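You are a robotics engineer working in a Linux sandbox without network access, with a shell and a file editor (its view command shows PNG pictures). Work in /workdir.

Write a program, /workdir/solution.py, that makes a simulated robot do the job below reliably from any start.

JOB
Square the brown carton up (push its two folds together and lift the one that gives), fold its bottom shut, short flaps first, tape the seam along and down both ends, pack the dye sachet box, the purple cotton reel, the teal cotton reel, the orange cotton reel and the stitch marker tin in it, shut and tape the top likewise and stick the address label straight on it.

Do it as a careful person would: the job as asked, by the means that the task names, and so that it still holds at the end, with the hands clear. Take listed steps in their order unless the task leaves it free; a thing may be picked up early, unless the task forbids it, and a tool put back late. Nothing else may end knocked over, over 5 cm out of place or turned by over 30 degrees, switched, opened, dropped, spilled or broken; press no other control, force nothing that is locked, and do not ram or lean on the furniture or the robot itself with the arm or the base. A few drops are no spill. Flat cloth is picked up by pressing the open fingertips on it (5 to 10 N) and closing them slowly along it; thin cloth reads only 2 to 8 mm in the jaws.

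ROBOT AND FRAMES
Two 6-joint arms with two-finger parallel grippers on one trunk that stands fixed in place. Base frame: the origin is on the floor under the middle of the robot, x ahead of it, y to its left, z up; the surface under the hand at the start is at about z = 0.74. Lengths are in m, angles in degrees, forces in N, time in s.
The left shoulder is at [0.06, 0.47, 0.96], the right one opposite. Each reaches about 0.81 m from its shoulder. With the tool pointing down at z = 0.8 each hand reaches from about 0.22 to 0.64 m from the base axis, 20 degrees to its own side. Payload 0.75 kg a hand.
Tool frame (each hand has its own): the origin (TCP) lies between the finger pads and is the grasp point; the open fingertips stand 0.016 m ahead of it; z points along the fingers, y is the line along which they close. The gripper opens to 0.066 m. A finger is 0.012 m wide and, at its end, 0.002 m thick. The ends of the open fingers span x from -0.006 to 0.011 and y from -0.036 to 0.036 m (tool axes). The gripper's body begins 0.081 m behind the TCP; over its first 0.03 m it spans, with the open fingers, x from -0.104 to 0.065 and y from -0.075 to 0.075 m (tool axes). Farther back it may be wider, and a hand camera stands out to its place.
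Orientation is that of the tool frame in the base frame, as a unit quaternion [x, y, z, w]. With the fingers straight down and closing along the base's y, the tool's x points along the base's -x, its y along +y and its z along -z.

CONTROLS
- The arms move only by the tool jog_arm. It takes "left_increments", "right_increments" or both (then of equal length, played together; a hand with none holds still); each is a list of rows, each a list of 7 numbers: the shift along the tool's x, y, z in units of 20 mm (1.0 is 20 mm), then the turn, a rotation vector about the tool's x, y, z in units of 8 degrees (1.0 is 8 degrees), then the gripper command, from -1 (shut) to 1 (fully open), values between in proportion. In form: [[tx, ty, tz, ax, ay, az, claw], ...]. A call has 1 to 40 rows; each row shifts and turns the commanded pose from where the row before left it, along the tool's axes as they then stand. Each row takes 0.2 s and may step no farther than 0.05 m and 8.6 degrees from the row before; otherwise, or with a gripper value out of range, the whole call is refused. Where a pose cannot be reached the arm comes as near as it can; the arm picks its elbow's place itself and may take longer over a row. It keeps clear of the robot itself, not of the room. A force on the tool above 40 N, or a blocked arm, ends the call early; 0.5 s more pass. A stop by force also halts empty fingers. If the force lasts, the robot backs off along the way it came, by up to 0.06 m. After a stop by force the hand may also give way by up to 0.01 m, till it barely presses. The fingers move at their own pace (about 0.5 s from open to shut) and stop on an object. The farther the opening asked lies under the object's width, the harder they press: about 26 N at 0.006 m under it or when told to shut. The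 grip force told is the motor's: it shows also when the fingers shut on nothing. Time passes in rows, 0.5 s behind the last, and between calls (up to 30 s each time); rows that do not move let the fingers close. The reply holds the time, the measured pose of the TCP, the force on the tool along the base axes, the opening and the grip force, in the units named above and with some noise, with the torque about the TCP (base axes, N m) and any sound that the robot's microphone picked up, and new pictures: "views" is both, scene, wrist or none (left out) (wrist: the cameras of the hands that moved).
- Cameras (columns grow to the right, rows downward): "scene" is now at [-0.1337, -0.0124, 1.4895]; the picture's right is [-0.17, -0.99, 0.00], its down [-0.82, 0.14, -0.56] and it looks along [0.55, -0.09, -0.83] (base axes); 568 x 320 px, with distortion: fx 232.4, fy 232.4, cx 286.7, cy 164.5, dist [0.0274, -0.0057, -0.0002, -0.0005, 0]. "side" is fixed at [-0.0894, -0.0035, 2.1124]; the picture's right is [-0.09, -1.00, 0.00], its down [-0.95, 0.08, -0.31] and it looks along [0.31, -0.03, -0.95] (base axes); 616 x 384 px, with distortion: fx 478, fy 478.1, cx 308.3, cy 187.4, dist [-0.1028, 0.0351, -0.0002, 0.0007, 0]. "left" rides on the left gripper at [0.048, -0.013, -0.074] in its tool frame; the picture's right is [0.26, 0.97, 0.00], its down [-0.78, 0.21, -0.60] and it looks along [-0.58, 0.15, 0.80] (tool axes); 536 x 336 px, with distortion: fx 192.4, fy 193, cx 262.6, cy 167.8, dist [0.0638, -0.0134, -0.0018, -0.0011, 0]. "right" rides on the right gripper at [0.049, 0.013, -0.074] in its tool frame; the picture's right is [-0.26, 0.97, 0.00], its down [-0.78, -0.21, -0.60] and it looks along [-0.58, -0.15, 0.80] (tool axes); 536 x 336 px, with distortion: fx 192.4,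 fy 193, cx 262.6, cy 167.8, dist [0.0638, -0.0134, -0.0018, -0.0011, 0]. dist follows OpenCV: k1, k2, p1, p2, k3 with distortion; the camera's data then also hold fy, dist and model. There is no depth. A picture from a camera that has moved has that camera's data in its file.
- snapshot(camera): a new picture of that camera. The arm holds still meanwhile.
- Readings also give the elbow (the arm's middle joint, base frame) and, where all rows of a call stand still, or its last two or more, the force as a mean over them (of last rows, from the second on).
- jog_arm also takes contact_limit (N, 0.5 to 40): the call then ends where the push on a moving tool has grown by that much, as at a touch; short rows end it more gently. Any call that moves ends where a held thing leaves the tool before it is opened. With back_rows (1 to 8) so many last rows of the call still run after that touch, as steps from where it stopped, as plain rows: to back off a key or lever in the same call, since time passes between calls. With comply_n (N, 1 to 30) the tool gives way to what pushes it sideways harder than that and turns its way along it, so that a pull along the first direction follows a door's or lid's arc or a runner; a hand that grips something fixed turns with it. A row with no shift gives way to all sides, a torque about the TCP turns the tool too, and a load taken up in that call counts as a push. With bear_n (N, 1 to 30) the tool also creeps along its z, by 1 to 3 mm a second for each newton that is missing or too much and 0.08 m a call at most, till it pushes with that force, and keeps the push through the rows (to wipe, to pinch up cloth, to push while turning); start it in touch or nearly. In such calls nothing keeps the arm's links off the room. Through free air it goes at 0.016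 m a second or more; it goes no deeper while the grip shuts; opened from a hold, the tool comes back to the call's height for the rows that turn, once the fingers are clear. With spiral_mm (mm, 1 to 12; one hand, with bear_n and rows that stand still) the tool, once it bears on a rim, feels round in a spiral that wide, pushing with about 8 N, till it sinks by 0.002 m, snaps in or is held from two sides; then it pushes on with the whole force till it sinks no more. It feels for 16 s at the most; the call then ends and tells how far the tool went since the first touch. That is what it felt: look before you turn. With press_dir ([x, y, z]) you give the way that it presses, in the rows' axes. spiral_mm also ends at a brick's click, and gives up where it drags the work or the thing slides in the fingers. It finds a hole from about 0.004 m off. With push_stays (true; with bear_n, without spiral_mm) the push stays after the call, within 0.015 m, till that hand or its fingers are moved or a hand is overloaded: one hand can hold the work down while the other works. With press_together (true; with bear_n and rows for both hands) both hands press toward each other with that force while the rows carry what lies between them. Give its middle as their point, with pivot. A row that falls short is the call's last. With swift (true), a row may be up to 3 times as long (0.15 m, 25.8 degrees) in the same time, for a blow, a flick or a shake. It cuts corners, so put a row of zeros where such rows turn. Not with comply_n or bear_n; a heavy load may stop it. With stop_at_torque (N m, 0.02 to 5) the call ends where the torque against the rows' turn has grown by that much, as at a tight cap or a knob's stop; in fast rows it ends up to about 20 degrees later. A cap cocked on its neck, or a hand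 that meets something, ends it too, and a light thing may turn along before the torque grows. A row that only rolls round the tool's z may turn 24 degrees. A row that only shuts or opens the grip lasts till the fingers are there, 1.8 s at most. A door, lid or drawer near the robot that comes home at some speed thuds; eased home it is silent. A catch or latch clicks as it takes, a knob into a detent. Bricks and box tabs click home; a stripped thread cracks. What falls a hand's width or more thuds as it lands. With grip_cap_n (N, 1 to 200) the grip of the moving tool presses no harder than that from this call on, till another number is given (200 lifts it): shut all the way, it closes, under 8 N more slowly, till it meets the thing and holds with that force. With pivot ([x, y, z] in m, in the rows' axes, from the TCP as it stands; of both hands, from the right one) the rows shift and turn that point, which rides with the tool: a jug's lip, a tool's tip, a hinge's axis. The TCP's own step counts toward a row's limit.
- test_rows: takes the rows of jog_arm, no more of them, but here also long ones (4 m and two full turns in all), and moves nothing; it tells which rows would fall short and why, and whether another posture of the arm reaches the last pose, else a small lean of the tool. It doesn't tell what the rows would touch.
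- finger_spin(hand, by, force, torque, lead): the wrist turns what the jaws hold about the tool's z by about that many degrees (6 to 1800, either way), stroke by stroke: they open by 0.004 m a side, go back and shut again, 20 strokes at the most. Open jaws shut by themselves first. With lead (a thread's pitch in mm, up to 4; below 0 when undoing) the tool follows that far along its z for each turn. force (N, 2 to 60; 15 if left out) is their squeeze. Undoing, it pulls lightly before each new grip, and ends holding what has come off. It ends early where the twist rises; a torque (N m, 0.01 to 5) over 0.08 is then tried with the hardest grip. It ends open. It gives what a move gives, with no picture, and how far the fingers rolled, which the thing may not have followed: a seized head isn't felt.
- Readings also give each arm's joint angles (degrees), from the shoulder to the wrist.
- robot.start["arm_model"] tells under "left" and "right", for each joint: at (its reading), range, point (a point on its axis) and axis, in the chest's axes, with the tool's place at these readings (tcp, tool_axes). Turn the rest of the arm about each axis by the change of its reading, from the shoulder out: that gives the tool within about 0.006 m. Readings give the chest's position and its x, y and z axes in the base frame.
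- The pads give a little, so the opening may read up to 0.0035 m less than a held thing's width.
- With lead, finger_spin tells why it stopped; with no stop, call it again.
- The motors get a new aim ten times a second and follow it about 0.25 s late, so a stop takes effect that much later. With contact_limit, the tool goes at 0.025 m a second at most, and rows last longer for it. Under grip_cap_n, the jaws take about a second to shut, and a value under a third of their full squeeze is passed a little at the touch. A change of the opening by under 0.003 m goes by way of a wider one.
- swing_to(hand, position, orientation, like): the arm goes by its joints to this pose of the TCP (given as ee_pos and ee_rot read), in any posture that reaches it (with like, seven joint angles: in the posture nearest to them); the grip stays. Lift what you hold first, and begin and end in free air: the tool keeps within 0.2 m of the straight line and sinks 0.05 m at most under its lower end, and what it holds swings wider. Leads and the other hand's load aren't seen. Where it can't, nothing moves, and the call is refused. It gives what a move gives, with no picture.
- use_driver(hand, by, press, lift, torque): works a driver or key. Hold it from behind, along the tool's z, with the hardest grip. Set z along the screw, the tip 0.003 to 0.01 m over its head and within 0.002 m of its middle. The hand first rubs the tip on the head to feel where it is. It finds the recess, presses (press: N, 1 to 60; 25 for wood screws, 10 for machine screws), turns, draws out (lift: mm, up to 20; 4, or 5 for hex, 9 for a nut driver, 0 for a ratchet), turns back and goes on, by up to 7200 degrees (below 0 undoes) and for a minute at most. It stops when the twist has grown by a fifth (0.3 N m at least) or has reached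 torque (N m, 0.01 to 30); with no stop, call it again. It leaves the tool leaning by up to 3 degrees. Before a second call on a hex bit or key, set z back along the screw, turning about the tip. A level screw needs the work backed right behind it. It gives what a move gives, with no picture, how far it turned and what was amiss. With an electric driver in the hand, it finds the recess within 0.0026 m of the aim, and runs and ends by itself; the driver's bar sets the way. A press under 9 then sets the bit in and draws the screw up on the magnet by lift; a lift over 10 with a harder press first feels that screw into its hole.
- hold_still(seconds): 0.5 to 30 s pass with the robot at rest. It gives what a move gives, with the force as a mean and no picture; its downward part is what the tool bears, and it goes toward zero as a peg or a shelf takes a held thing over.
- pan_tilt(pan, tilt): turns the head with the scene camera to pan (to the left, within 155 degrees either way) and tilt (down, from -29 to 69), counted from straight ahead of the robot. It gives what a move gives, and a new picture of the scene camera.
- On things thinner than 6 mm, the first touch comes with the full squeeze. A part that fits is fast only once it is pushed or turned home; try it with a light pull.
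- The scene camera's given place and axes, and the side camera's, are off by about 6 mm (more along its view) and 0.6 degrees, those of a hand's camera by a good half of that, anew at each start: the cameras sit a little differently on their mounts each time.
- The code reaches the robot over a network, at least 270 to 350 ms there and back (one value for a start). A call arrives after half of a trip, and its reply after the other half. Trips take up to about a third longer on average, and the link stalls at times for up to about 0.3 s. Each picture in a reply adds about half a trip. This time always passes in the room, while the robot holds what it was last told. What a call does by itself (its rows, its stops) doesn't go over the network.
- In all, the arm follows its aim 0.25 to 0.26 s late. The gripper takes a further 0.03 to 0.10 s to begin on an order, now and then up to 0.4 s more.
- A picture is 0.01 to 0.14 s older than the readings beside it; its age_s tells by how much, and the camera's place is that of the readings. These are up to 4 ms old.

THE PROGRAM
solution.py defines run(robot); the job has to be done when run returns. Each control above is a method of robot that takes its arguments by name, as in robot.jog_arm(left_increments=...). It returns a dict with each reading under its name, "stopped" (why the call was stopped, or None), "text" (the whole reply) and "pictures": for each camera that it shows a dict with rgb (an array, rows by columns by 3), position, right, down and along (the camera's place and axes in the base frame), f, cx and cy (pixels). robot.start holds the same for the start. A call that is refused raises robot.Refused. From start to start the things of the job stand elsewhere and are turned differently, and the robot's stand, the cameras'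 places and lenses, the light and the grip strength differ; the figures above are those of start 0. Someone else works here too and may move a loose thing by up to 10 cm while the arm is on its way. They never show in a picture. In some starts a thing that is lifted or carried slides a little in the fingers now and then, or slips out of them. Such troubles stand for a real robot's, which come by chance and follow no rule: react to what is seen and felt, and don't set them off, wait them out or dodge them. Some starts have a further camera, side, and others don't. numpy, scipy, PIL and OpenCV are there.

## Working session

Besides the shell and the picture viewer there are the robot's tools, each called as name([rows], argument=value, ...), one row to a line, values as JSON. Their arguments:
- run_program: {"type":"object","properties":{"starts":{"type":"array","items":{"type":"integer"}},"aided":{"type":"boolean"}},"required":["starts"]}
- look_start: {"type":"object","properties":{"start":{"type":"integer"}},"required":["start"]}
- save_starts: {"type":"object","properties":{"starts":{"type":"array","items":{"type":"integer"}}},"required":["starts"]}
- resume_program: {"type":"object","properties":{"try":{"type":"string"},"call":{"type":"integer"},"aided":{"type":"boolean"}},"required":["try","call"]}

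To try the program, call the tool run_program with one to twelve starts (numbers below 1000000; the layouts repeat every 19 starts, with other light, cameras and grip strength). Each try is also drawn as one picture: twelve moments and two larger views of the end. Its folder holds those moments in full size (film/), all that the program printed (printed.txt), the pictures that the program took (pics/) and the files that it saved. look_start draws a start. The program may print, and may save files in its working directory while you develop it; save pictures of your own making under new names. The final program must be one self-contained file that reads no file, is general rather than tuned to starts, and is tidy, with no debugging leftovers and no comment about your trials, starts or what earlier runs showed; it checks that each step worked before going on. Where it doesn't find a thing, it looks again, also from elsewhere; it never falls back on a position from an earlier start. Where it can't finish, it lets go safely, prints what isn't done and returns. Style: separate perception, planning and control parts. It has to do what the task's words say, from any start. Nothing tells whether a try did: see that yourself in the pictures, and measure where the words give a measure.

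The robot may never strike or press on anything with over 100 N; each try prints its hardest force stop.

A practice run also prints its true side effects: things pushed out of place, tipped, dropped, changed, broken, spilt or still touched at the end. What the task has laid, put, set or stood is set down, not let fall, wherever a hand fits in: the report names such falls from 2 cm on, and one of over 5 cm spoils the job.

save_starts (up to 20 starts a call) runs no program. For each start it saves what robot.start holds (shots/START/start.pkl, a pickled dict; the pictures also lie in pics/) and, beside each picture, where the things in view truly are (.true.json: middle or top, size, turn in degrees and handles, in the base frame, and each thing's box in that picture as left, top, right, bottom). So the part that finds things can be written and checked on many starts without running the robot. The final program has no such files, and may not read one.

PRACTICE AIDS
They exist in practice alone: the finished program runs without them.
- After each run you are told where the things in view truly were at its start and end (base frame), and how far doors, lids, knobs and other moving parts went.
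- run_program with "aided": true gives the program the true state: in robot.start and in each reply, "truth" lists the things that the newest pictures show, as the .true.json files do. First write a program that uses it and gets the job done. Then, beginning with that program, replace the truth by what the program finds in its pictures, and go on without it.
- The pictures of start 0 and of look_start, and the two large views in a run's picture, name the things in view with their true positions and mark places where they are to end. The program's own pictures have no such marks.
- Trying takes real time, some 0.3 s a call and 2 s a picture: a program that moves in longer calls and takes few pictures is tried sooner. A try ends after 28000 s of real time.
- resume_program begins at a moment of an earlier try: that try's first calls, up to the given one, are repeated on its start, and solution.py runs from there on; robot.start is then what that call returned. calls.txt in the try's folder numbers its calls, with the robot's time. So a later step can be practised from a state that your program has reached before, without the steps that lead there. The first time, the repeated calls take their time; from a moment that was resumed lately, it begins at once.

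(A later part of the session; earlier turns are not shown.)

```bash
cd /workdir; cat dev/src/3_planning.py
```

```text
# ======================================================================================
# Planning
# ======================================================================================

# The longest step and the largest turn of one row.
BRISK, STEADY, GENTLE = (0.035, 7.0), (0.015, 5.0), (0.006, 3.0)
DOWN = aimed((0, 0, 0), -Z, -X)
HOME = {side: shift(0.3, 0.58 * OUTWARD[side], 1.06) @ DOWN for side in SIDES}


@dataclass(frozen=True)
class Goal:
    """A TCP pose, the force to exert there at a point of the tool frame, and the opening.

    An opening of None keeps the one before.
    """
    pose: np.ndarray
    push: np.ndarray = field(default_factory=lambda: np.zeros(3))
    contact: np.ndarray = field(default_factory=lambda: np.zeros(3))
    opening: float | None = None

    def within(self, frame):
        """The goal in the base frame, if it is given in this frame."""
        return replace(self, pose=frame @ self.pose, push=frame[:3, :3] @ self.push)


@dataclass(frozen=True)
class Load:
    """A held thing: its weight, and its centre and outline in the tool frame."""
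    weight: float
    centre: np.ndarray
    points: np.ndarray


# ---- Paths ---------------------------------------------------------------------------

def path_margin(side, poses):
    """The least joint margin along a path; negative also where a joint would have to wrap round."""
    joints = np.array([joints_for(side, pose) for pose in poses])
    if len(joints) > 1 and np.abs(np.diff(joints, axis=0)).max() > 180:
        return -180.0
    return min(joint_margin(row) for row in joints)


def check_path(side, poses, start_joints):
    """Raises unless the arm can follow the poses; it may come back from beyond its range."""
    allowed = min(0.0, joint_margin(start_joints) - 1)
    if path_margin(side, poses) < allowed or np.abs(joints_for(side, poses[0]) - start_joints).max() > 180:
        raise Unreachable(f"the {side} arm cannot reach {np.round(origin(poses[-1]), 2)}")


def straight_rows(starts, paths, pace):
    """One goal per row along straight lines; the hands pass their goals together."""
    paths = {side: path if isinstance(path, list) else [path] for side, path in paths.items()}
    rows = {side: [] for side in paths}
    now = dict(starts)
    for index in range(max(map(len, paths.values()))):
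        ends = {}
        for side, path in paths.items():
            end = path[min(index, len(path) - 1)]
            end = end if isinstance(end, Goal) else Goal(end)
            ends[side] = replace(end, opening=now[side].opening) if end.opening is None else end
        count = int(max(max(*np.divide(apart(now[side].pose, end.pose), pace), length(end.push - now[side].push) / 3)
                        for side, end in ends.items())) + 1
        for side, end in ends.items():
            start = now[side]
            rows[side] += [replace(end, pose=blend(start.pose, end.pose, share),
                                   push=start.push + share * (end.push - start.push),
                                   contact=end.contact if end.push.any() else start.contact)
                           for share in np.arange(1, count + 1) / count]
        now = ends
    return rows


def clearance(points, obstacles):
    return min(box.distance(points).min() for box in obstacles)


def joint_rows(side, start, pose, obstacles, load=None):
    """One goal per row with all joints turning evenly, lifted where the hand would come near an obstacle."""
    outline = hand_points() if load is None else np.vstack([hand_points(), load.points])
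    margins = [min(0.04, *(box.distance(apply(end, outline)).min() for end in (start.pose, pose))) - 1e-6 for box in obstacles]
    first, last = joints_for(side, start.pose), joints_for(side, pose)
    probes = [tool_pose(side, first + share * (last - first)) for share in np.linspace(0, 1, 9)]
    count = int(sum(np.max(np.divide(apart(a, b), BRISK)) for a, b in itertools.pairwise(probes))) + 1
    steps = [tool_pose(side, first + share * (last - first)) for share in np.arange(1, count) / count]
    lifts = []
    for step in steps:
        points, lift = apply(step, outline), 0.0
        while any(box.distance(points + lift * Z).min() < margin for box, margin in zip(obstacles, margins)):
            lift += 0.01
        lifts.append(lift)
    rows = []
    for index, step in enumerate(steps):
        lift = max(lift - 0.025 * abs(other - index) for other, lift in enumerate(lifts))
        joints = np.clip(joints_for(side, shift(z=lift) @ step), *JOINT_RANGE + [[0.01], [-0.01]])
        rows.append(Goal(tool_pose(side, joints), opening=start.opening))
    return rows + [Goal(pose, opening=start.opening)]


def viewpoint(side, eye, target, roll):
    """The TCP pose with the hand's camera at eye, looking at target, rolled about that line."""
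    sight = aimed(eye, np.asarray(target) - eye, X + 0.01 * Y) @ turn(Z, roll)
    return sight @ inverse(aimed(CAMERA_PLACE[side], CAMERA_AXIS[side], -X))


def calibration_poses(side, target, count=8):
    """Poses that see the target from postures as different as may be, in an order with short ways."""
    poses = []
    for x, y, z, roll in grid((0.2, 0.28, 0.36), (-0.06, 0.04, 0.14, 0.24), (0.98, 1.06), range(0, 360, 30)):
        pose = viewpoint(side, np.array([x, target[1] + y * OUTWARD[side], z]), target, roll)
        hand, joints = apply(pose, hand_points()), joints_for(side, pose)
        easy = joint_margin(joints) > 12 and joints[2] < 135 and abs(joints[3]) < 110
        if easy and hand[:, 2].min() > 0.89 and hand[:, 0].max() < 0.5:
            poses.append(pose)
    if len(poses) < count:
        raise Unreachable(f"the {side} hand cannot look at the carton")
    joints = np.array([joints_for(side, pose) for pose in poses]) * (1, 1, 1, 1, 1, 0.5)
    home = joints_for(side, HOME[side]) * (1, 1, 1, 1, 1, 0.5)
    chosen = [np.argmin(length(joints - home))]
    while len(chosen) < count:
        chosen.append(np.argmax(length(joints[:, None] - joints[chosen]).min(axis=1)))
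    order = min(itertools.permutations(chosen),
                key=lambda way: np.abs(np.diff([home, *joints[list(way)], home], axis=0)).max(axis=1).sum())
    return [poses[index] for index in order]


def lookout(side, target, eyes, obstacles, near=None):
    """The pose nearest to near that sees the target from the first of the eyes that allows one."""
    near = joints_for(side, HOME[side] if near is None else near)
    for eye in eyes:
        poses = [viewpoint(side, np.array(eye, float), target, roll) for roll in range(0, 360, 15)]
        poses = [pose for pose in poses if joint_margin(joints_for(side, pose)) > 3
                 and clearance(apply(pose, hand_points()), obstacles) > 0.02]
        if poses:
            return min(poses, key=lambda pose: length(joints_for(side, pose) - near))
    raise Unreachable(f"the {side} hand cannot look at {np.round(target, 2)}")


# ---- Handling the carton with both hands ---------------------------------------------
# The left hand works at the carton's -x end, the right one at its +x end.

def both(goal_at, stages):
    """A path for each hand: goal_at(end, *stage) for all stages, where end is -1 or 1."""
    return {side: [goal_at(-OUTWARD[side], *stage) for stage in stages] for side in SIDES}


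def between(first, second, count):
    return [blend(first, second, share) for share in np.arange(1, count + 1) / count]


def edge_goal(point, inward, tilt, push):
    """The open fingertips side by side, tilted from straight down towards inward; level, they end on the point."""
    edge = np.array([FINGER_WIDTH / 2 * (1 if tilt > 90 else -1), 0, FINGERTIP])
    point = point - edge[0] * Z
    pose = aimed(point, sin(tilt) * inward - cos(tilt) * Z, -cos(tilt) * inward - sin(tilt) * Z) @ shift(*-edge)
    return Goal(pose, push, edge, FULL_OPENING)


def fold_goals(bed, stages):
    """Holds the two outer folds of the lying tube.

    A stage gives the skew, how far the lower long wall is raised about the fold that stays on the
    table, the tilts of the two hands, their squeeze, and how far they stay out from and above the folds.
    """
    def goal_at(end, skew, raised, tilts, force, gap=0.0, lift=0.0):
        pivot = np.array([HALF_LENGTH - CARD, 0, CARD])
        folds = {-1: pivot + 2 * (HALF_LENGTH - CARD) * (sin(raised) * Z - cos(raised) * X),
                 1: pivot + 2 * (HALF_WIDTH - CARD) * (sin(skew - raised) * Z + cos(skew - raised) * X)}
        inward, tilt = unit(folds[-end] - folds[end]), tilts[int(end > 0)]
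        point = folds[end] + end * gap * X + (lift + 0.005 * ramp(tilt, 45, 85)) * Z
        point[2] = max(point[2], FINGER_WIDTH * sin(tilt)) - FINGER_WIDTH / 2
        weight = 1.5 * Z * (end < 0 and raised == 0 and force > 0)
        return edge_goal(point, -end * X, tilt, force * inward - weight).within(bed)
    return both(goal_at, stages)


# Card springs back, so the tube is opened well beyond square before it is let go.
FOLD_APPROACH = [(0, 0, (14, 14), 0, 0.015, 0.06), (0, 0, (14, 14), 0, 0.015, 0.004)]
FOLD_PRISE = [(1.3, 0, (14, 14), 0), (1.3, 0, (14, 14), 12), (10, 0, (14, 14), 12), (10, 0, (14, 14), 18),
              (20, 0, (14, 14), 14), (35, 0, (20, 20), 9)]
FOLD_OVERBEND = [(50, 0, (30, 30), 6), (75, 8, (50, 40), 4), (100, 26, (75, 55), 3), (130, 43, (90, 70), 3), (142, 49, (90, 75), 2),
                 (115, 24, (75, 60), 2), (98, 4, (52, 50), 1), (85, 0, (45, 45), 0, 0.012, 0.01)]
FOLD_LEAVE = [(85, 0, (45, 45), 0, 0.03, 0.06)]


def wall_goals(stages):
    """Presses the open fingertips on the middles of both short walls.

    A stage gives the frame in the tube's middle, the hands' tilt in it, their squeeze and their gap.
    """
    def goal_at(end, frame, tilt, force, gap=0.0):
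        return edge_goal(end * (HALF_LENGTH + gap) * X, -end * X, tilt, -end * force * X).within(frame)
    return both(goal_at, stages)


WALL_SQUEEZE = 7.0


def turning_over(start, goal, tilts, roll):
    """Takes the tube by its short walls, rolls it in the air and sets it down.

    Start and goal are the frames of the grip, with the hands' tilts in them. Returns the stages
    of four parts: approach, squeeze and lift, roll and set down, let go.
    """
    unrolled = shift(*np.array([0.34, goal[1, 3], 0.98]) - origin(goal)) @ goal @ turn(X, roll)
    approach = [(shift(z=0.05) @ start, tilts[0], 0, 0.03), (start, tilts[0], 0, 0.015)]
    squeeze = [(start, tilts[0], 0), (start, tilts[0], WALL_SQUEEZE), (shift(z=0.02) @ start, tilts[0], WALL_SQUEEZE)]
    lifted = shift(z=0.1) @ start
    carry = [(frame, tilts[0], WALL_SQUEEZE) for frame in [lifted] + between(lifted, unrolled, 6)]
    carry += [(unrolled @ turn(X, -angle), 90, WALL_SQUEEZE) for angle in np.linspace(0, roll, 7)]
    carry += [(shift(z=height) @ goal, tilts[1], WALL_SQUEEZE) for height in (0.07, 0.015)]
    release = [(goal, tilts[1], WALL_SQUEEZE), (goal, tilts[1], 0), (goal, tilts[1], 0, 0.03),
               (shift(z=0.06) @ goal, tilts[1], 0, 0.045)]
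    return approach, squeeze, carry, release


def standing_up(lying, standing):
    return turning_over(lying.pose @ turn(X, -90), standing.pose @ turn(X, -90), (65, 90), 90)


PINCH_OPENING = 0.058


def short_flap_goals(stages):
    """Straddles both short walls from above.

    A stage gives the rim's frame, how far the middle between the fingertips is inside of and above
    the flap's hinge, and the opening.
    """
    def goal_at(end, rim, inside, height, opening):
        point = (end * (HALF_LENGTH - CARD - inside), 0.01, height)
        return Goal(fingertips(point, sin(10) * Y - cos(10) * Z, -Y), opening=opening).within(rim)
    return both(goal_at, stages)


def short_flap_fold(rim):
    """The inner fingers sweep the flaps in and down; pinched flat to the walls, they stay folded.

    Returns the stages of the approach, the sweep and the pinch.
    """
    sweep = [(-0.03, 0.04), (0, 0.04), (0.02, 0.034), (0.034, 0.018), (0.04, -0.002), (0.032, -0.027)]
    return ([(rim, -0.075, height, PINCH_OPENING) for height in (0.09, 0.04)],
            [(rim, inside - PINCH_OPENING / 2, height, PINCH_OPENING) for inside, height in sweep],
            [(rim, 0.002, -0.027, opening) for opening in (0.05, 0.04, 0.03, 0.02, 0.01, 0, 0, 0)])


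def short_flap_carry(rim, goal):
    """Returns the stages that carry the pinched carton to another rim frame, and that let it go there."""
    lifted = [shift(z=0.015) @ frame for frame in [rim] + between(rim, goal, 10)]
    return ([(frame, 0.002, -0.027, 0) for frame in lifted + [goal]],
            [(goal, 0.002, -0.027, opening) for opening in (0.033, 0.05, 0.05)] + [(goal, 0.002, 0.035, 0.05),
                                                                                   (goal, -0.05, 0.1, 0.05)])


def long_flap_goals(rim, stages):
    """Pushes both long flaps with the open fingertips: the left hand the one at +y.

    A stage gives the flaps' angle, the share of the force that creasing takes, and how far the
    fingertips stay off the flaps and beyond their usual place on them.
    """
    def goal_at(end, angle, share, gap=0.0, beyond=0.0):
        inward, radius = end * Y, 0.057 + beyond
        along, normal = cos(angle) * Z + sin(angle) * inward, cos(angle) * inward - sin(angle) * Z
        force = share * 0.008 * np.clip(angle, 0, 8 + 0.39 * abs(angle)) / radius
        point = -(HALF_WIDTH - CARD / 2) * inward - CARD / 2 * Z + radius * along - (CARD / 2 + gap) * normal
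        lean = 44 - 12 * end
        pose = fingertips(point - 0.004 * normal, sin(lean) * inward - cos(lean) * Z, -inward)
        return Goal(pose, force * normal, FINGERTIP * Z, FULL_OPENING).within(rim)
    return both(goal_at, stages)


def long_flap_fold(start):
    """The stages of the approach to flaps that stand at the start angle, of the fold, and of the way back."""
    return ([(start, 0, 0.04, 0.05), (start, 0, 0.02)],
            [(angle, 1) for angle in np.linspace(start, 90, 14)],
            [(angle, max(0, angle - 45) / 40) for angle in range(83, 20, -10)] + [(20, 0, 0.05, 0.04)])


# ---- Taping --------------------------------------------------------------------------
# The right hand draws the gun from the carton's +x end to its -x end.

GUN_WEIGHT, GUN_CENTRE = 4.5, np.array([0.03, 0.0, 0.0])


def handle_grip(slant, way=1):
    """The TCP's pose in the gun's frame, the fingers slanted towards the roller; way turns the hand round."""
    return aimed((-0.055, GUN_HANDLE[1], -0.008), sin(slant) * X - cos(slant) * Z, way * X)


def lying_gun(place):
    return place @ shift(z=GUN_SIZE[2] / 2)


def gun_load(grip):
    corners = grid((-1, 0, 1), (-1, 1), (-1, 1)) * GUN_SIZE / 2
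    return Load(GUN_WEIGHT, apply(inverse(grip), GUN_CENTRE), apply(inverse(grip), corners))


def roller_goal(rim, grip, along, height, lean, push=(0.0, 0.0), aside=0.0):
    """The roller's axle across the seam; the handle leans forward from upright; push is along and up."""
    gun = aimed((along, aside, height), -Y, sin(lean) * X - cos(lean) * Z) @ shift(*-GUN_ROLLER)
    return Goal(gun @ grip, np.array([push[0], 0, push[1]]), apply(inverse(grip), GUN_ROLLER)).within(rim)


def press_goal(rim, point, inward, lean, force):
    """The open fingertips side by side on the shut flaps."""
    pose = fingertips(point + FINGER_WIDTH / 2 * sin(lean) * Z, sin(lean) * inward - cos(lean) * Z, -inward)
    return Goal(pose, -force * Z, FINGERTIP * Z, FULL_OPENING).within(rim)


def seam_hold(rim):
    """Holds both long flaps down near the end where the tape finishes."""
    return [press_goal(rim, np.array([-0.075, 0, height]), X, 45, force)
            for height, force in ((0.1, 0), (0.06, 0), (0.0, 16))]


def side_hold(rim):
    """Holds the carton beside the gun's way."""
    return [press_goal(rim, np.array([-0.01, aside, height]), -Y, 50, force)
            for aside, height, force in ((0.09, 0.05, 0), (0.06, 0.015, 0), (0.06, 0.0, 15))]
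```

```bash
cd /workdir; cat dev/src/4_control.py dev/src/5_job.py
```

```text
# ======================================================================================
# Control
# ======================================================================================

# The joints are soft: degrees by which they give way under the arm's own weight, under
# friction, and for each newton metre that the tool exerts.
SAG = np.array([0.0, 1.68, 1.8, 5.9, 1.14, 0.0])
FRICTION = np.array([0.16, 0.21, 0.17, 0.17, 0.14, 0.12])
LOAD_FRICTION = np.array([0.0, 0.97, 0.71, 0.0, 1.3, 0.0])
SOFTNESS = np.array([0.74, 0.2, 0.2, 0.7, 0.3, 4.0])

ROW_SHIFT, ROW_TURN, CALL_ROWS = 0.02, 8.0, 40
LONGEST_ROW = (0.048, 8.3)


def lever(axes, points, place, force):
    """The torque about each joint of a force at a place."""
    return np.sum(np.cross(place - points, force) * axes, axis=1)


class Hand:
    """One arm: where it is meant to be, and the command that brings its soft joints there."""

    def __init__(self, side):
        self.side = side
        self.offsets = np.zeros(6)
        self.goal = None
        self.joints = None
        self.commanded = None
        self.sense = np.zeros(6)
        self.trim = np.zeros(6)
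        self.load = None

    def yield_of(self, joints, goal):
        """Degrees by which each joint stays behind its command, and its band of friction."""
        pose, axes, points = chain(self.side, joints)
        weight = (1.155 * lever(axes, points, points[2], -Z) * (np.arange(6) < 2)
                  + 0.064 * lever(axes, points, points[3], -Z)
                  + lever(axes, points, points[3] + 0.1 * pose[:3, 2], -Z))
        torque = lever(axes, points, apply(pose, goal.contact), goal.push)
        if self.load is not None:
            torque += lever(axes, points, apply(pose, self.load.centre), self.load.weight * Z)
        return SOFTNESS * torque - SAG * weight, FRICTION + LOAD_FRICTION * np.abs(weight)

    def command(self, goal):
        """Makes a goal the present one and returns the pose to command for it."""
        joints = joints_for(self.side, goal.pose)
        self.sense = np.clip(self.sense + 5 * (joints - self.joints), -1, 1)
        self.goal, self.joints = goal, joints
        behind, friction = self.yield_of(joints, goal)
        return tool_pose(self.side, joints - self.offsets + behind + self.sense * friction + self.trim)


class Arms:
    """Moves both arms along paths of goals, given in true base coordinates."""

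    def __init__(self, robot):
        self.robot = robot
        self.reading = robot.start
        self.hands = {side: Hand(side) for side in SIDES}
        self.sounds = []
        for side, hand in self.hands.items():
            hand.goal = Goal(self.pose(side), opening=FULL_OPENING)
            self._adopt_reading(side)

    # ---- Readings

    def read_pose(self, side):
        pose = shift(*self.reading[f"{side}_ee_pos"])
        pose[:3, :3] = Rotation.from_quat(self.reading[f"{side}_ee_rot"]).as_matrix()
        return pose

    def pose(self, side):
        """Where the TCP truly is."""
        return tool_pose(side, joints_for(side, self.read_pose(side)) + self.hands[side].offsets)

    def goal(self, side):
        return self.hands[side].goal

    def opening(self, side):
        return self.reading[f"{side}_opening"]

    def torque(self, side):
        return np.array(self.reading[f"{side}_wrist_torque"])

    def snapshot(self, camera):
        """A new picture, and the joint readings of the arm that carries its camera."""
        reply = self.robot.snapshot(camera=camera)
        joints = joints_for(camera, self.read_pose(camera)) if camera in SIDES else None
        return reply["pictures"][camera], joints

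    # ---- Moves

    def turn_head(self, pan, tilt):
        self._call(self.robot.pan_tilt, pan=pan, tilt=tilt)

    def wait(self, seconds):
        self._call(self.robot.hold_still, seconds=seconds)

    def swing(self, side, pose):
        """Lets the robot find its own way through free air to a pose."""
        hand = self.hands[side]
        hand.joints, hand.sense, hand.trim = joints_for(side, pose), np.zeros(6), np.zeros(6)
        target = hand.command(Goal(pose, opening=hand.goal.opening))
        self._call(self.robot.swing_to, hand=side, position=origin(target).tolist(),
                   orientation=Rotation.from_matrix(target[:3, :3]).as_quat().tolist(),
                   like=np.insert(hand.joints, 2, 0.0).tolist())
        hand.commanded = target

    def move(self, pace=BRISK, **paths):
        """Moves one hand or both in straight lines through the given goals or poses."""
        self._play(straight_rows({side: self.goal(side) for side in paths}, paths, pace))

    def travel(self, obstacles, **poses):
        """Moves one hand or both by their joints, over the obstacles."""
        for side in poses:
            self.hands[side].trim = np.zeros(6)
        self._play({side: joint_rows(side, self.goal(side), pose, obstacles, self.hands[side].load)
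                    for side, pose in poses.items()})

    def grip(self, rows=4, **openings):
        self._play({side: [replace(self.goal(side), opening=opening)] * rows for side, opening in openings.items()})

    def settle(self, *sides, within=0.0025):
        """Trims the commands of hands in free air until they read as being at their goals."""
        for _ in range(3):
            off = [side for side in sides if apart(self.pose(side), self.goal(side).pose)[0] > within]
            if not off:
                return
            for side in off:
                hand = self.hands[side]
                error = np.clip(hand.joints - joints_for(side, self.pose(side)), -1.5, 1.5)
                hand.trim += error
                hand.sense = np.where(np.abs(error) > 0.05, np.sign(error), hand.sense)
            self._play({side: [self.goal(side)] * 2 for side in off})

    def _adopt_reading(self, side):
        """Takes the pose that a hand reads as its goal and command."""
        hand = self.hands[side]
        hand.goal = Goal(self.pose(side), opening=hand.goal.opening)
        hand.joints, hand.commanded = joints_for(side, hand.goal.pose), self.read_pose(side)
        hand.sense, hand.trim = np.zeros(6), np.zeros(6)

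    def _call(self, control, **arguments):
        try:
            self.reading = control(**arguments)
        except self.robot.Refused as refusal:
            raise Unreachable(f"the robot refused a move ({refusal})") from refusal
        for line in self.reading["text"].splitlines():
            if line.startswith("heard:"):
                self.sounds += [sound.strip() for sound in line[len("heard:"):].split(",")]

    def _play(self, rows):
        """Plays one goal per row for each hand, split further where the robot's limits ask for it."""
        for side, goals in rows.items():
            check_path(side, [goal.pose for goal in goals], self.hands[side].joints)
        increments = {side: [] for side in rows}
        for index in range(max(map(len, rows.values()))):
            goals = {side: path[min(index, len(path) - 1)] for side, path in rows.items()}
            spans = {side: (self.hands[side].commanded, self.hands[side].command(goal)) for side, goal in goals.items()}
            parts = int(max(np.max(np.divide(apart(*span), LONGEST_ROW)) for span in spans.values())) + 1
            for side, (start, end) in spans.items():
                stops = [blend(start, end, part / parts) for part in range(parts + 1)]
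                for step in (inverse(a) @ b for a, b in itertools.pairwise(stops)):
                    claw = np.clip(2 * goals[side].opening / FULL_OPENING - 1, -1, 1)
                    increments[side].append([*origin(step) / ROW_SHIFT, *twist(step) / ROW_TURN, claw])
                self.hands[side].commanded = end
        for first in range(0, len(increments[next(iter(rows))]), CALL_ROWS):
            self._call(self.robot.jog_arm, **{f"{side}_increments": np.array(table[first:first + CALL_ROWS]).tolist()
                                              for side, table in increments.items()})
            if self.reading["stopped"] or "out of reach" in self.reading["text"]:
                self._recover()

    def _recover(self):
        """After a move that ended early, makes both hands stay where they are."""
        reason = self.reading["stopped"] or "a pose was out of reach"
        for side in SIDES:
            self._adopt_reading(side)
        for side in SIDES:
            try:
                self.swing(side, self.goal(side).pose)
            except Unreachable:
                self._adopt_reading(side)
        raise Stopped(reason)


# ======================================================================================
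# The job
# ======================================================================================

HEAD = (-10.0, 52.0)
UNSEEN = [block(shift(0.4, 0, TABLE), (1.0, 2.0, 0.14))]
LOW_THINGS = block(shift(0.4, 0, TABLE), (1.0, 2.0, 0.05))


class Job:
    def __init__(self, robot):
        self.arms = Arms(robot)
        self.calibration = Calibration()
        self.carton = None
        self.places = {}
        self.pack_place = placed(0.29, -0.03, TABLE, -88)
        self.tape_place = placed(0.33, -0.07, TABLE, -35)

    # ---- Looking

    def look(self, camera):
        return self.calibration.correct(Shot(camera, *self.arms.snapshot(camera)))

    def obstacles(self, *without):
        things = [bulk(name, place) for name, place in self.places.items() if name not in without]
        return things + [BASE_PLATE] + ([] if "carton" in without else [self.carton.bulk()])

    def travel(self, **poses):
        self.arms.travel(self.obstacles() + [LOW_THINGS], **poses)

    def approach(self, paths, pace=STEADY):
        """Takes both hands to the beginning of their paths and along them."""
        self.travel(**{side: path[0].pose for side, path in paths.items()})
        self.arms.move(pace, **paths)
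        self.arms.settle(*paths)

    def observe_carton(self, flaps=10.0):
        """Looks at the carton with all three cameras and updates its model."""
        middle = origin(self.carton.pose)
        for back in (0.06, -0.02):
            eyes = {side: [(middle[0] - back, middle[1] + out * OUTWARD[side], middle[2] + up)
                           for out, up in ((0.2, 0.22), (0.26, 0.24), (0.34, 0.26))] for side in SIDES}
            self.travel(**{side: lookout(side, middle, eyes[side], self.obstacles(), self.arms.goal(side).pose) for side in SIDES})
            carton = locate_carton([self.look(camera) for camera in SIDES + ("scene",)], self.carton, flaps)
            if carton is not None:
                say("   carton", origin(carton.pose), round(heading(carton.pose), 1), round(carton.skew, 1), np.round(carton.upper))  #DEV
                self.carton = carton
                return
        raise Failure("the carton is not to be seen as it should be")

    def survey(self):
        arms = self.arms
        for side in SIDES:
            arms.swing(side, HOME[side])
        arms.grip(rows=1, left=FULL_OPENING, right=FULL_OPENING)
        arms.turn_head(*HEAD)
        shots = [self.look("scene")]
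        self.calibration.balance(shots)
        flat = search_carton([self.calibration.correct(shots[0])], lying_carton(placed(0.35, -0.1, TABLE, -90)), 0.25, range(-40, 41, 4))
        middle, views = origin(flat.pose), {}
        for side in SIDES:
            beside = np.array([0.38, middle[1] + 0.37 * OUTWARD[side], TABLE])
            poses = calibration_poses(side, middle + 0.04 * OUTWARD[side] * Y)
            for pose in poses + [lookout(side, beside, [beside + (-0.1, 0, 0.32)], UNSEEN)]:
                arms.travel(UNSEEN, **{side: pose})
                shots.append(self.look(side))
            views[side] = [shots[0], shots[-1]]
            arms.travel(UNSEEN, **{side: HOME[side]})
        self.calibration.balance(shots)
        self.carton, misfits = self.calibration.solve(shots, flat)
        for side in SIDES:
            arms.hands[side].offsets = self.calibration.offsets[side]
        y = origin(self.carton.bed())[1]
        for name in ("leaflet", "address label", "tape gun", *sorted(ITEMS, key=lambda name: "reel" not in name)):
            centre, radius = {"leaflet": ((0.55, y - 0.07), 0.15), "tape gun": ((0.42, y - 0.42), 0.2)}.get(name, ((0.38, y + 0.32), 0.3))
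            place = find(views["right" if name == "tape gun" else "left"], name, centre, radius, [grown(box, 0.012) for box in self.obstacles()])
            say("   ", name, None if place is None else (origin(place)[:2], round(heading(place))))  #DEV
            if place is not None:
                self.places[name] = place

    # ---- The carton

    def fingertip_gap(self):
        left, right = (apply(self.arms.pose(side), self.arms.goal(side).contact) for side in SIDES)
        wanted = [apply(self.arms.goal(side).pose, self.arms.goal(side).contact) for side in SIDES]
        gap = length(right - left) - length(wanted[1] - wanted[0])
        say("   gap", round(gap, 4))  #DEV
        return gap

    def square(self):
        bed = self.carton.bed()
        self.approach(fold_goals(bed, FOLD_APPROACH))
        self.arms.move(GENTLE, **fold_goals(bed, FOLD_PRISE))
        self.fingertip_gap()
        self.arms.move((0.008, 3), **fold_goals(bed, FOLD_OVERBEND))
        self.arms.move(STEADY, **fold_goals(bed, FOLD_LEAVE))
        self.carton = lying_carton(bed, 82)
        self.observe_carton(flaps=0.1)

    def turn_over(self, stages):
        approach, squeeze, carry, release = map(wall_goals, stages)
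        self.approach(approach)
        self.arms.move(GENTLE, **squeeze)
        self.fingertip_gap()
        self.arms.move(STEADY, **carry)
        self.fingertip_gap()
        self.arms.move(GENTLE, **release)

    def stand_up(self):
        standing = replace(standing_carton(self.pack_place), skew=self.carton.skew)
        self.turn_over(standing_up(self.carton, standing))
        self.carton = standing
        self.observe_carton(flaps=3)

    def fold_short_flaps(self):
        rim = self.carton.rim
        approach, sweep, pinch = map(short_flap_goals, short_flap_fold(rim))
        self.approach(approach)
        self.arms.move((0.01, 3), **sweep)
        self.arms.move(GENTLE, **pinch)
        moved = replace(self.carton, pose=self.tape_place, upper=(self.carton.upper[0], 98, self.carton.upper[2], 98)).resting()
        carry, release = map(short_flap_goals, short_flap_carry(rim, moved.rim))
        self.arms.move((0.01, 3), **carry)
        self.arms.move(STEADY, **release)
        self.carton = moved
        self.observe_carton(flaps=5)

    def fold_long_flaps(self):
        rim = self.carton.rim
        approach, fold, back = (long_flap_goals(rim, stages) for stages in long_flap_fold(min(self.carton.upper[::2])))
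        self.approach(approach)
        self.arms.move(GENTLE, **fold)
        self.arms.move(STEADY, **back)
        self.carton = replace(self.carton, upper=(48, 98, 48, 98))
        self.observe_carton()

    def steps(self):
        return [("survey", self.survey), ("square", self.square), ("stand", self.stand_up), ("short", self.fold_short_flaps),
                ("long", self.fold_long_flaps)]
```

```bash
cd /workdir; cat dev/harness.py tools/mk.py dev/x1.py dev/x2.py tools/v.py tools/lib.py
```

```text
# ---- development harness (not part of the final program) ----
import pickle, base64, traceback, sys, time as _time, builtins
np.set_printoptions(precision=4, suppress=True, linewidth=220)
_LOG = open("log.txt", "w")
def say(*a):
    _LOG.write(" ".join(str(x) for x in a) + "\n"); _LOG.flush()
def _pack(o):
    if isinstance(o, (_Rec,)): return None
    if isinstance(o, dict): return {k: _pack(v) for k, v in o.items() if k != "pictures"}
    if isinstance(o, (list, tuple, set)): return type(o)(_pack(v) for v in o)
    if type(o).__name__ in globals() and hasattr(o, "__dict__"): return {"__c": type(o).__name__, "d": _pack(vars(o))}
    return o
def _unpack(o):
    if isinstance(o, dict) and "__c" in o:
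        x = object.__new__(globals()[o["__c"]]); x.__dict__.update(_unpack(o["d"])); return x
    if isinstance(o, dict): return {k: _unpack(v) for k, v in o.items()}
    if isinstance(o, (list, tuple, set)): return type(o)(_unpack(v) for v in o)
    return o
def _carton(T):
    o = [n[13:].replace(" flap", "").replace("bottom", "B").replace("top", "T").replace(" wall", "W").replace("front", "f").replace("back", "b").replace("left", "l").replace("right", "r").replace(" ", "") + "=%.0f" % t["now"] for n, t in T.items() if n.startswith("brown carton ") and "now" in t and abs(t["now"]) > 1.5]
    c, i = T.get("brown carton"), T.get("brown carton inside")
    return (f"in {i['top']} yaw {i['yaw']} " if i else "") + (f"tilt {c['tilt']} " if c else "") + " ".join(sorted(o))
class _Rec:
    def __init__(s, robot, n):
        s.robot, s.start, s.Refused, s.n, s.log, s.job, s.last = robot, robot.start, robot.Refused, n, [], None, robot.start
    def __getattr__(s, name):
        def call(**kw):
            if WATCH and name == "jog_arm": kw.setdefault("views", WATCH)
            s.n += 1
            try: r = getattr(s.robot, name)(**kw)
            except s.Refused as e: say(s.n, "REFUSED", name, e); raise
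            s.last = r
            f = sys._getframe(1); where = []
            while f and len(where) < 2:
                if not f.f_code.co_qualname.startswith(("Arms", "run", "_", "<")) and "<" not in f.f_code.co_name: where.append(f"{f.f_code.co_name}:{f.f_lineno}")
                f = f.f_back
            pics = {c: dict(p, rgb=cv2.imencode(".png", p["rgb"])[1].tobytes()) for c, p in (r.get("pictures") or {}).items()}
            job = s.job
            s.log.append(dict(n=s.n, name=name, where=where, r={k: v for k, v in r.items() if k != "pictures"}, pics=pics,
                              cal=job and _pack(job.calibration), goal=job and {h: _pack(job.arms.goal(h)) for h in SIDES}))
            if ("survey" in str(where) or where[0].startswith("travel") or name == "snapshot" and not WATCH) and not r.get("stopped") and "out of reach" not in r["text"]: return r
            line = f"{s.n} t{r.get('time_s',0):.0f} {where[0] if where else ''} {name[:4]}"
            if name == "snapshot": line += " " + kw["camera"]
            for h in SIDES:
                if job and (h + "_increments" in kw or kw.get("hand") == h):
                    job.arms.reading = r; p, g = job.arms.pose(h), job.arms.goal(h).pose
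                    line += f" | {h[0]} {np.round(origin(p), 3)} e{np.round((origin(p) - origin(g)) * 1000).astype(int)} r{apart(p, g)[1]:.1f}"
                    if job.arms.goal(h).push.any(): line += f" F{np.round(r[h + '_wrist_force']).astype(int)} T{length(r[h + '_wrist_torque']):.2f}"
                    if job.arms.goal(h).opening < 0.065: line += f" o{r[h + '_opening']:.4f}"
            say(line)
            for l in r["text"].split("\n"):
                if not l.startswith(("time_s", "left_", "right_", "chest", "head", "left joints", "right joints", "stops so")) and l.strip() and l not in ("stopped: None", "taken"): say("    TEXT", l[:200])
            T = {t["name"]: t for t in r.get("truth", [])}
            if pics and T and "survey" not in str(where) and _carton(T) not in ("", getattr(s, "_said", None)): s._said = _carton(T); say("      TRUE", s._said)
            return r
        call.__name__ = name
        return call
def print(*a):
    say("PRINT", *a); builtins.print(*a)
def run(robot):
    state = _unpack(pickle.loads(base64.b64decode(STATE))) if STATE else None
    rec = _Rec(robot, state["n"] if state else 0); marks = {}
    if state:
        job = state["job"]; job.arms.robot = rec; job.arms.reading = robot.start
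        for k, v in vars(Job(rec)).items(): job.__dict__.setdefault(k, v)
    else: job = Job(rec)
    rec.job = job
    try:
        for k, (name, step) in enumerate(job.steps() + [("end", lambda: None)]):
            if state and k < state["k"]: continue
            marks[k] = dict(k=k, n=rec.n, name=name, job=_pack(job))
            if k >= STOP: break
            say(f"== {k} {name} (call {rec.n})"); step()
        if "extra" in globals(): extra(job)
    except Exception:
        say("EXC", traceback.format_exc()[-1200:])
    finally:
        pickle.dump(dict(log=rec.log, marks=marks, job=_pack(job)), open("log.pkl", "wb"))
# mk.py [final] [stop=N] [watch=scene|both] [from=RUN:STEP] [extra=file] -> solution.py
import sys,glob,pickle,base64,py_compile
o=dict(a.split('=') if '=' in a else (a,1) for a in sys.argv[1:])
src=''.join(open(f).read() for f in sorted(glob.glob('/workdir/dev/src/[1-5]_*.py')))
if 'final' in o: src=''.join(l for l in src.splitlines(True) if '#DEV' not in l)
else:
    st=None
    if 'from' in o:
        r,k=o['from'].split(':'); run=glob.glob(f'/workdir/runs/{r}*')[0]; m=pickle.load(open(run+'/log.pkl','rb'))['marks'][int(k)]
        st=base64.b64encode(pickle.dumps(m)).decode(); print('resume',run.split('/')[-1],'call',m['n'],'step',m['name'])
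    src+=open('/workdir/dev/harness.py').read()+f"\nSTOP={o.get('stop',99)}\nWATCH={o.get('watch')!r}\nSTATE={st!r}\n"
    if 'extra' in o: src+=open(o['extra']).read()
open('/workdir/solution.py','w').write(src); py_compile.compile('/workdir/solution.py',doraise=True)
def true_gun(job):
    g = {t["name"]: t for t in job.arms.robot.last.get("truth", [])}.get("red tape gun")
    if not g: return None
    d = np.array(g["handles"][0]) - g["centre"]; G0 = job.arms.pose("right") @ inverse(job.grip)
    def res(x):
        G = spin(x) @ G0
        return np.r_[(G[:3, :3] @ [-0.0934, -0.017, 0] - d) * 1000, np.degrees(np.arccos(np.clip(G[2, 2], -1, 1))) - g["tilt"], wrap(heading(G) - g["yaw"]) * np.hypot(G[0, 0], G[1, 0]) * 0.5]
    G = spin(least_squares(res, np.zeros(3) + 0.1).x) @ G0; G[:3, 3] = np.array(g["centre"]) + GAUGE
    return G
GAUGE = np.array([-0.003, -0.003, 0])
def state(job, tag):
    job.look("right"); G = true_gun(job)
    if G is None: say("   >>", tag, "no truth"); return job.grip
    L = inverse(job.carton.rim) @ G; grip = inverse(G) @ job.arms.pose("right")
    say("   >>", tag, "roller", np.round(apply(L, GUN_ROLLER) * 1000).astype(int), "lean %.1f" % np.degrees(np.arctan2(L[0, 0], -L[2, 0])), "g", np.round(np.degrees(L[[0, 2], 2])),
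        "slip", np.round((origin(grip) - origin(job.grip)) * 1000).astype(int), np.round(twist(grip @ inverse(job.grip))).astype(int), "T", np.round(job.carton.rim[:3, :3].T @ job.arms.torque("right"), 2), job.arms.sounds)
    job.arms.sounds.clear()
    return grip
def take(job):
    arms = job.arms; job.grip = handle_grip(44); gun = lying_gun(job.places.pop("tape gun")); pose = gun @ job.grip
    job.travel(right=shift(z=0.1) @ pose); job.look("right")
    arms.move(STEADY, right=[shift(z=0.02) @ pose]); arms.move(GENTLE, right=pose); arms.grip(right=0.0); state(job, "grip")
    arms.hands["right"].load = gun_load(job.grip)
    arms.move(GENTLE, right=shift(z=0.04) @ pose); arms.move(STEADY, right=shift(z=0.15) @ pose); state(job, "lift")
    rim = job.carton.rim
    job.travel(right=roller_goal(rim, job.grip, 0.1, 0.03, 10, aside=-0.17).pose); job.grip = state(job, "hover")
    arms.hands["right"].load = gun_load(job.grip)
    hub = apply(arms.pose("right") @ inverse(job.grip), GUN_HUB)
    job.travel(left=lookout("left", hub, [hub + (0.0, 0.25, 0.05), hub + (-0.03, 0.3, 0.05)], job.obstacles(), arms.goal("left").pose)); job.look("left"); job.look("scene")
    hold = seam_hold(rim); job.travel(left=hold[0].pose); arms.move(STEADY, left=hold[1])
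    arms.move(STEADY, right=[roller_goal(rim, job.grip, 0.16, 0.0, 0, aside=-0.12), roller_goal(rim, job.grip, 0.15, -0.04, 0)])
    arms.move(GENTLE, left=hold[2]); job.look("left"); job.look("scene"); state(job, "ready")
Job.steps = (lambda old: lambda s: old(s) + [("take", lambda: take(s))])(Job.steps)
def true_gun(job):
    g = {t["name"]: t for t in job.arms.robot.last.get("truth", [])}.get("red tape gun")
    if not g: return None
    d = np.array(g["handles"][0]) - g["centre"]; G0 = job.arms.pose("right") @ inverse(job.grip)
    def res(x):
        G = spin(x) @ G0
        return np.r_[(G[:3, :3] @ [-0.0934, -0.017, 0] - d) * 1000, np.degrees(np.arccos(np.clip(G[2, 2], -1, 1))) - g["tilt"], wrap(heading(G) - g["yaw"]) * np.hypot(G[0, 0], G[1, 0]) * 0.5]
    G = spin(least_squares(res, np.zeros(3) + 0.1).x) @ G0; G[:3, 3] = np.array(g["centre"]) + GAUGE
    return G
GAUGE = np.array([-0.003, -0.003, 0])
def state(job, tag):
    job.look("right"); G = true_gun(job)
    if G is None: say("   >>", tag, "no truth"); return job.grip
    L = inverse(job.carton.rim) @ G; grip = inverse(G) @ job.arms.pose("right")
    say("   >>", tag, "roller", np.round(apply(L, GUN_ROLLER) * 1000).astype(int), "lean %.1f" % np.degrees(np.arctan2(L[0, 0], -L[2, 0])), "g", np.round(np.degrees(L[[0, 2], 2])),
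        "slip", np.round((origin(grip) - origin(job.grip)) * 1000).astype(int), np.round(twist(grip @ inverse(job.grip))).astype(int), "T", np.round(job.carton.rim[:3, :3].T @ job.arms.torque("right"), 2), job.arms.sounds)
    job.arms.sounds.clear()
    return grip
def take(job):
    arms = job.arms; job.grip = handle_grip(44); gun = lying_gun(job.places.pop("tape gun")); pose = gun @ job.grip
    job.travel(right=shift(z=0.1) @ pose); job.look("right")
    arms.move(STEADY, right=[shift(z=0.02) @ pose]); arms.move(GENTLE, right=pose); arms.grip(right=0.0); state(job, "grip")
    arms.hands["right"].load = gun_load(job.grip)
    arms.move(GENTLE, right=shift(z=0.04) @ pose); arms.move(STEADY, right=shift(z=0.15) @ pose); state(job, "lift")
    rim = job.carton.rim
    job.travel(right=roller_goal(rim, job.grip, 0.1, 0.03, 10, aside=-0.17).pose); job.grip = state(job, "hover")
    arms.hands["right"].load = gun_load(job.grip)
    hub = apply(arms.pose("right") @ inverse(job.grip), GUN_HUB)
    job.travel(left=lookout("left", hub, [hub + (0.0, 0.25, 0.05), hub + (-0.03, 0.3, 0.05)], job.obstacles(), arms.goal("left").pose)); job.look("left"); job.look("scene")
    hold = seam_hold(rim); job.travel(left=hold[0].pose); arms.move(STEADY, left=hold[1])
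    arms.move(STEADY, right=[roller_goal(rim, job.grip, 0.16, 0.0, 0, aside=-0.12), roller_goal(rim, job.grip, 0.15, -0.04, 0)])
    arms.move(GENTLE, left=hold[2]); job.look("left"); job.look("scene"); state(job, "ready")
Job.steps = (lambda old: lambda s: old(s) + [("take", lambda: take(s))])(Job.steps)
def go(job, tag, *stages, pace=GENTLE):
    job.arms.move(pace, right=[roller_goal(job.carton.rim, job.grip, *s) for s in stages]); state(job, tag)
def tape1(job):
    arms = job.arms; rim = job.carton.rim
    go(job, "press", (0.135, -0.045, -4), (0.128, -0.045, -4, (-4, 0)), (0.128, -0.045, -4, (-9, 0)))
    go(job, "up", (0.128, 0.0, -4, (-9, 0)))
    go(job, "corner", (0.127, 0.012, -2, (-5, 0)), (0.122, 0.022, 2, (-1, 0)))
    go(job, "corner", (0.104, 0.02, 6))
    go(job, "corner", (0.102, 0.015, 8, (-1, -10)))
    go(job, "top", (0.06, 0.015, 14, (-1, -10)))
    go(job, "top", (0.0, 0.015, 16, (-1, -10))); job.look("left"); job.look("scene")
    up = seam_hold(rim)[1]
    arms.move(STEADY, left=[replace(up, pose=shift(*rim[:3, :3] @ (-0.02, 0, 0)) @ up.pose)] + side_hold(rim)); state(job, "held")
def tape2(job):
    arms = job.arms; rim = job.carton.rim
    go(job, "top", (-0.10, 0.015, 20, (-1, -10)))
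    go(job, "top", (-0.118, 0.015, 20, (-1, -8)), (-0.135, 0.014, 24, (0, -2)))
    go(job, "corner", (-0.148, 0.014, 45), (-0.14, 0.006, 52))
    go(job, "corner", (-0.128, 0.004, 54, (8, 0)))
    go(job, "down", (-0.128, -0.02, 54, (8, 0)))
    go(job, "down", (-0.128, -0.032, 54, (8, 0)))
    go(job, "down", (-0.128, -0.044, 54, (8, 0)))
def tape3(job):
    arms = job.arms; rim = job.carton.rim
    go(job, "cut", (-0.126, -0.052, 38, (12, 0)))
    go(job, "cut", (-0.126, -0.055, 30, (15, 0)))
    go(job, "cut", (-0.128, -0.065, 28, (15, 0)))
    go(job, "cut", (-0.128, -0.07, 22, (15, 0)))
    for a in (0.16, 0.18, 0.2, 0.22, 0.24): go(job, "off", (-a, -0.05 + (a - 0.16) * 0.3, 30))
    job.travel(right=roller_goal(rim, job.grip, 0.1, 0.03, 10, aside=-0.17).pose); job.look("scene")
    arms.move(STEADY, left=side_hold(rim)[::-1]); job.look("scene")
    p = apply(rim, (-0.113, 0, -0.03)); job.travel(left=lookout("left", p, [apply(rim, (-0.25, 0.05, 0.08))], job.obstacles(), arms.goal("left").pose)); job.look("left")
    p = apply(rim, (0.113, 0, -0.03)); job.travel(left=lookout("left", p, [apply(rim, (0.2, 0.15, 0.08)),apply(rim, (0.16, 0.2, 0.08))], job.obstacles(), arms.goal("left").pose)); job.look("left")
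Job.steps = (lambda old: lambda s: old(s) + [("tape1", lambda: tape1(s)), ("tape2", lambda: tape2(s)), ("tape3", lambda: tape3(s))])(Job.steps)
# v.py run first last [cams|none] [n] : log lines and a montage
exec(open('/workdir/tools/lib.py').read())
a=sys.argv[1:]; R=Run(a[0]); lo=int(a[1]) if len(a)>1 else 0; hi=int(a[2]) if len(a)>2 else 9999
on=lo==0
for l in open(R.dir+'/log.txt'):
    w=l.split(' ')[0]
    if w.isdigit(): on=lo<=int(w)<=hi
    if (on and not(" snap " in l and len(a)>3) and not (os.environ.get("Q") and l[0].isdigit())) or l.startswith('EXC'): print(l.rstrip()[:200])
cams=a[3].split(',') if len(a)>3 else ['none']
S=R.shots(lo,hi,cams); N=int(a[4]) if len(a)>4 else 12
if len(S)>N: S=[S[i] for i in np.linspace(0,len(S)-1,N).round().astype(int)]
ims=[]
for s in S:
    im=s.rgb
    if s.name in('scene','side'):
        P=np.array([0.36,-0.1,0.85]); u=s.project(P); k=200/(s.focal[0]/length(s.eye-P)*0.36)
        im=cv2.warpAffine(im,np.array([[k,0,200-u[0]*k],[0,k,130-u[1]*k]]),(400,260),flags=cv2.INTER_CUBIC)
    else: im=cv2.resize(im,(400,251),interpolation=cv2.INTER_AREA)
    im=im.copy(); cv2.putText(im,f'{s.n} {s.name}',(3,14),0,0.5,(255,255,0),1); ims.append(im)
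if ims: show(ims,4 if len(ims)>6 else 3)
# shared by the offline tools: the program's parts, and access to recorded runs
import sys,glob,os,pickle,json,time
for _f in sorted(glob.glob('/workdir/dev/src/[1-5]_*.py')): exec(compile(open(_f).read(),_f,'exec'))
say=print
np.set_printoptions(precision=4,suppress=True,linewidth=200)
def truth_of(s):
    T={}
    for f in glob.glob(f'/workdir/shots/{s}/pics/*.true.json'):
        for t in json.load(open(f))['things']: T[t['name']]=t
    return T
def readpose(r,h):
    p=shift(*r[h+'_ee_pos']); p[:3,:3]=Rotation.from_quat(r[h+'_ee_rot']).as_matrix(); return p
def show(ims,cols=3,scale=1,name='a'):
    h=max(i.shape[0] for i in ims); w=max(i.shape[1] for i in ims)
    ims=[np.pad(i if i.ndim==3 else np.dstack([i]*3),((0,h-i.shape[0]),(0,w-i.shape[1]),(0,0))) for i in ims]
    cols=min(cols,len(ims))
    while len(ims)%cols: ims.append(ims[0]*0)
    m=np.vstack([np.hstack(ims[i:i+cols]) for i in range(0,len(ims),cols)]).astype(np.uint8)
    cv2.imwrite(f'/workdir/view/{name}.png',cv2.resize(m,None,fx=scale,fy=scale,interpolation=cv2.INTER_AREA if scale<1 else cv2.INTER_CUBIC)[...,::-1])
def draw(shot,boxes,k=1,im=None,col=(0,255,0)):
    if im is None: im=cv2.resize(shot.rgb,None,fx=k,fy=k,interpolation=cv2.INTER_CUBIC)
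    i,l,a=edge_points(boxes,0.004); P=place_points(boxes,i,l); P=P[shot.shows(P)]
    for u in (shot.project(P)+0.5)*k: im[int(u[1]),int(u[0])]=col
    return im
def _unpack(o):
    if isinstance(o, dict) and "__c" in o:
        x = object.__new__(globals()[o["__c"]]); x.__dict__.update(_unpack(o["d"])); return x
    if isinstance(o, dict): return {k: _unpack(v) for k, v in o.items()}
    if isinstance(o, (list, tuple, set)): return type(o)(_unpack(v) for v in o)
    return o
class Run:
    def __init__(s,name='-'):
        s.dir=sorted(glob.glob('/workdir/runs/*'))[-1] if name=='-' else name if '/' in name else sorted(glob.glob(f'/workdir/runs/{name}*'))[0]
        d=pickle.load(open(s.dir+'/log.pkl','rb')); s.log={e['n']:e for e in d['log']}; s.marks=d['marks']; s.job=_unpack(d['job']); s.name=s.dir.split('/')[-1]
        last=next((e['r'] for e in s.log.values() if 'left_ee_pos' in e['r']),{})
        for e in s.log.values(): last=e['r']=dict({k:v for k,v in last.items() if k!='truth'},**e['r'])
    def at(s,k): return _unpack(s.marks[k]['job'])
    def shot(s,n,c=None,cal=True):
        e=s.log[n]; c=c or next(iter(e['pics'])); p=dict(e['pics'][c]); p['rgb']=cv2.imdecode(np.frombuffer(p['rgb'],np.uint8),1)
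        x=Shot(c,p,joints_for(c,readpose(e['r'],c)) if c in SIDES else None); x.n=n
        return s.job.calibration.correct(x) if cal and c!='side' else x
    def shots(s,a=0,b=9999,cams=None,cal=True): return [s.shot(n,c,cal) for n,e in s.log.items() if a<=n<=b for c in e['pics'] if (c in cams if cams else c!='side')]
    def truth(s,a=0,b=9999): return {t['name']:t for n,e in s.log.items() if a<=n<=b for t in e['r'].get('truth',[])}
```

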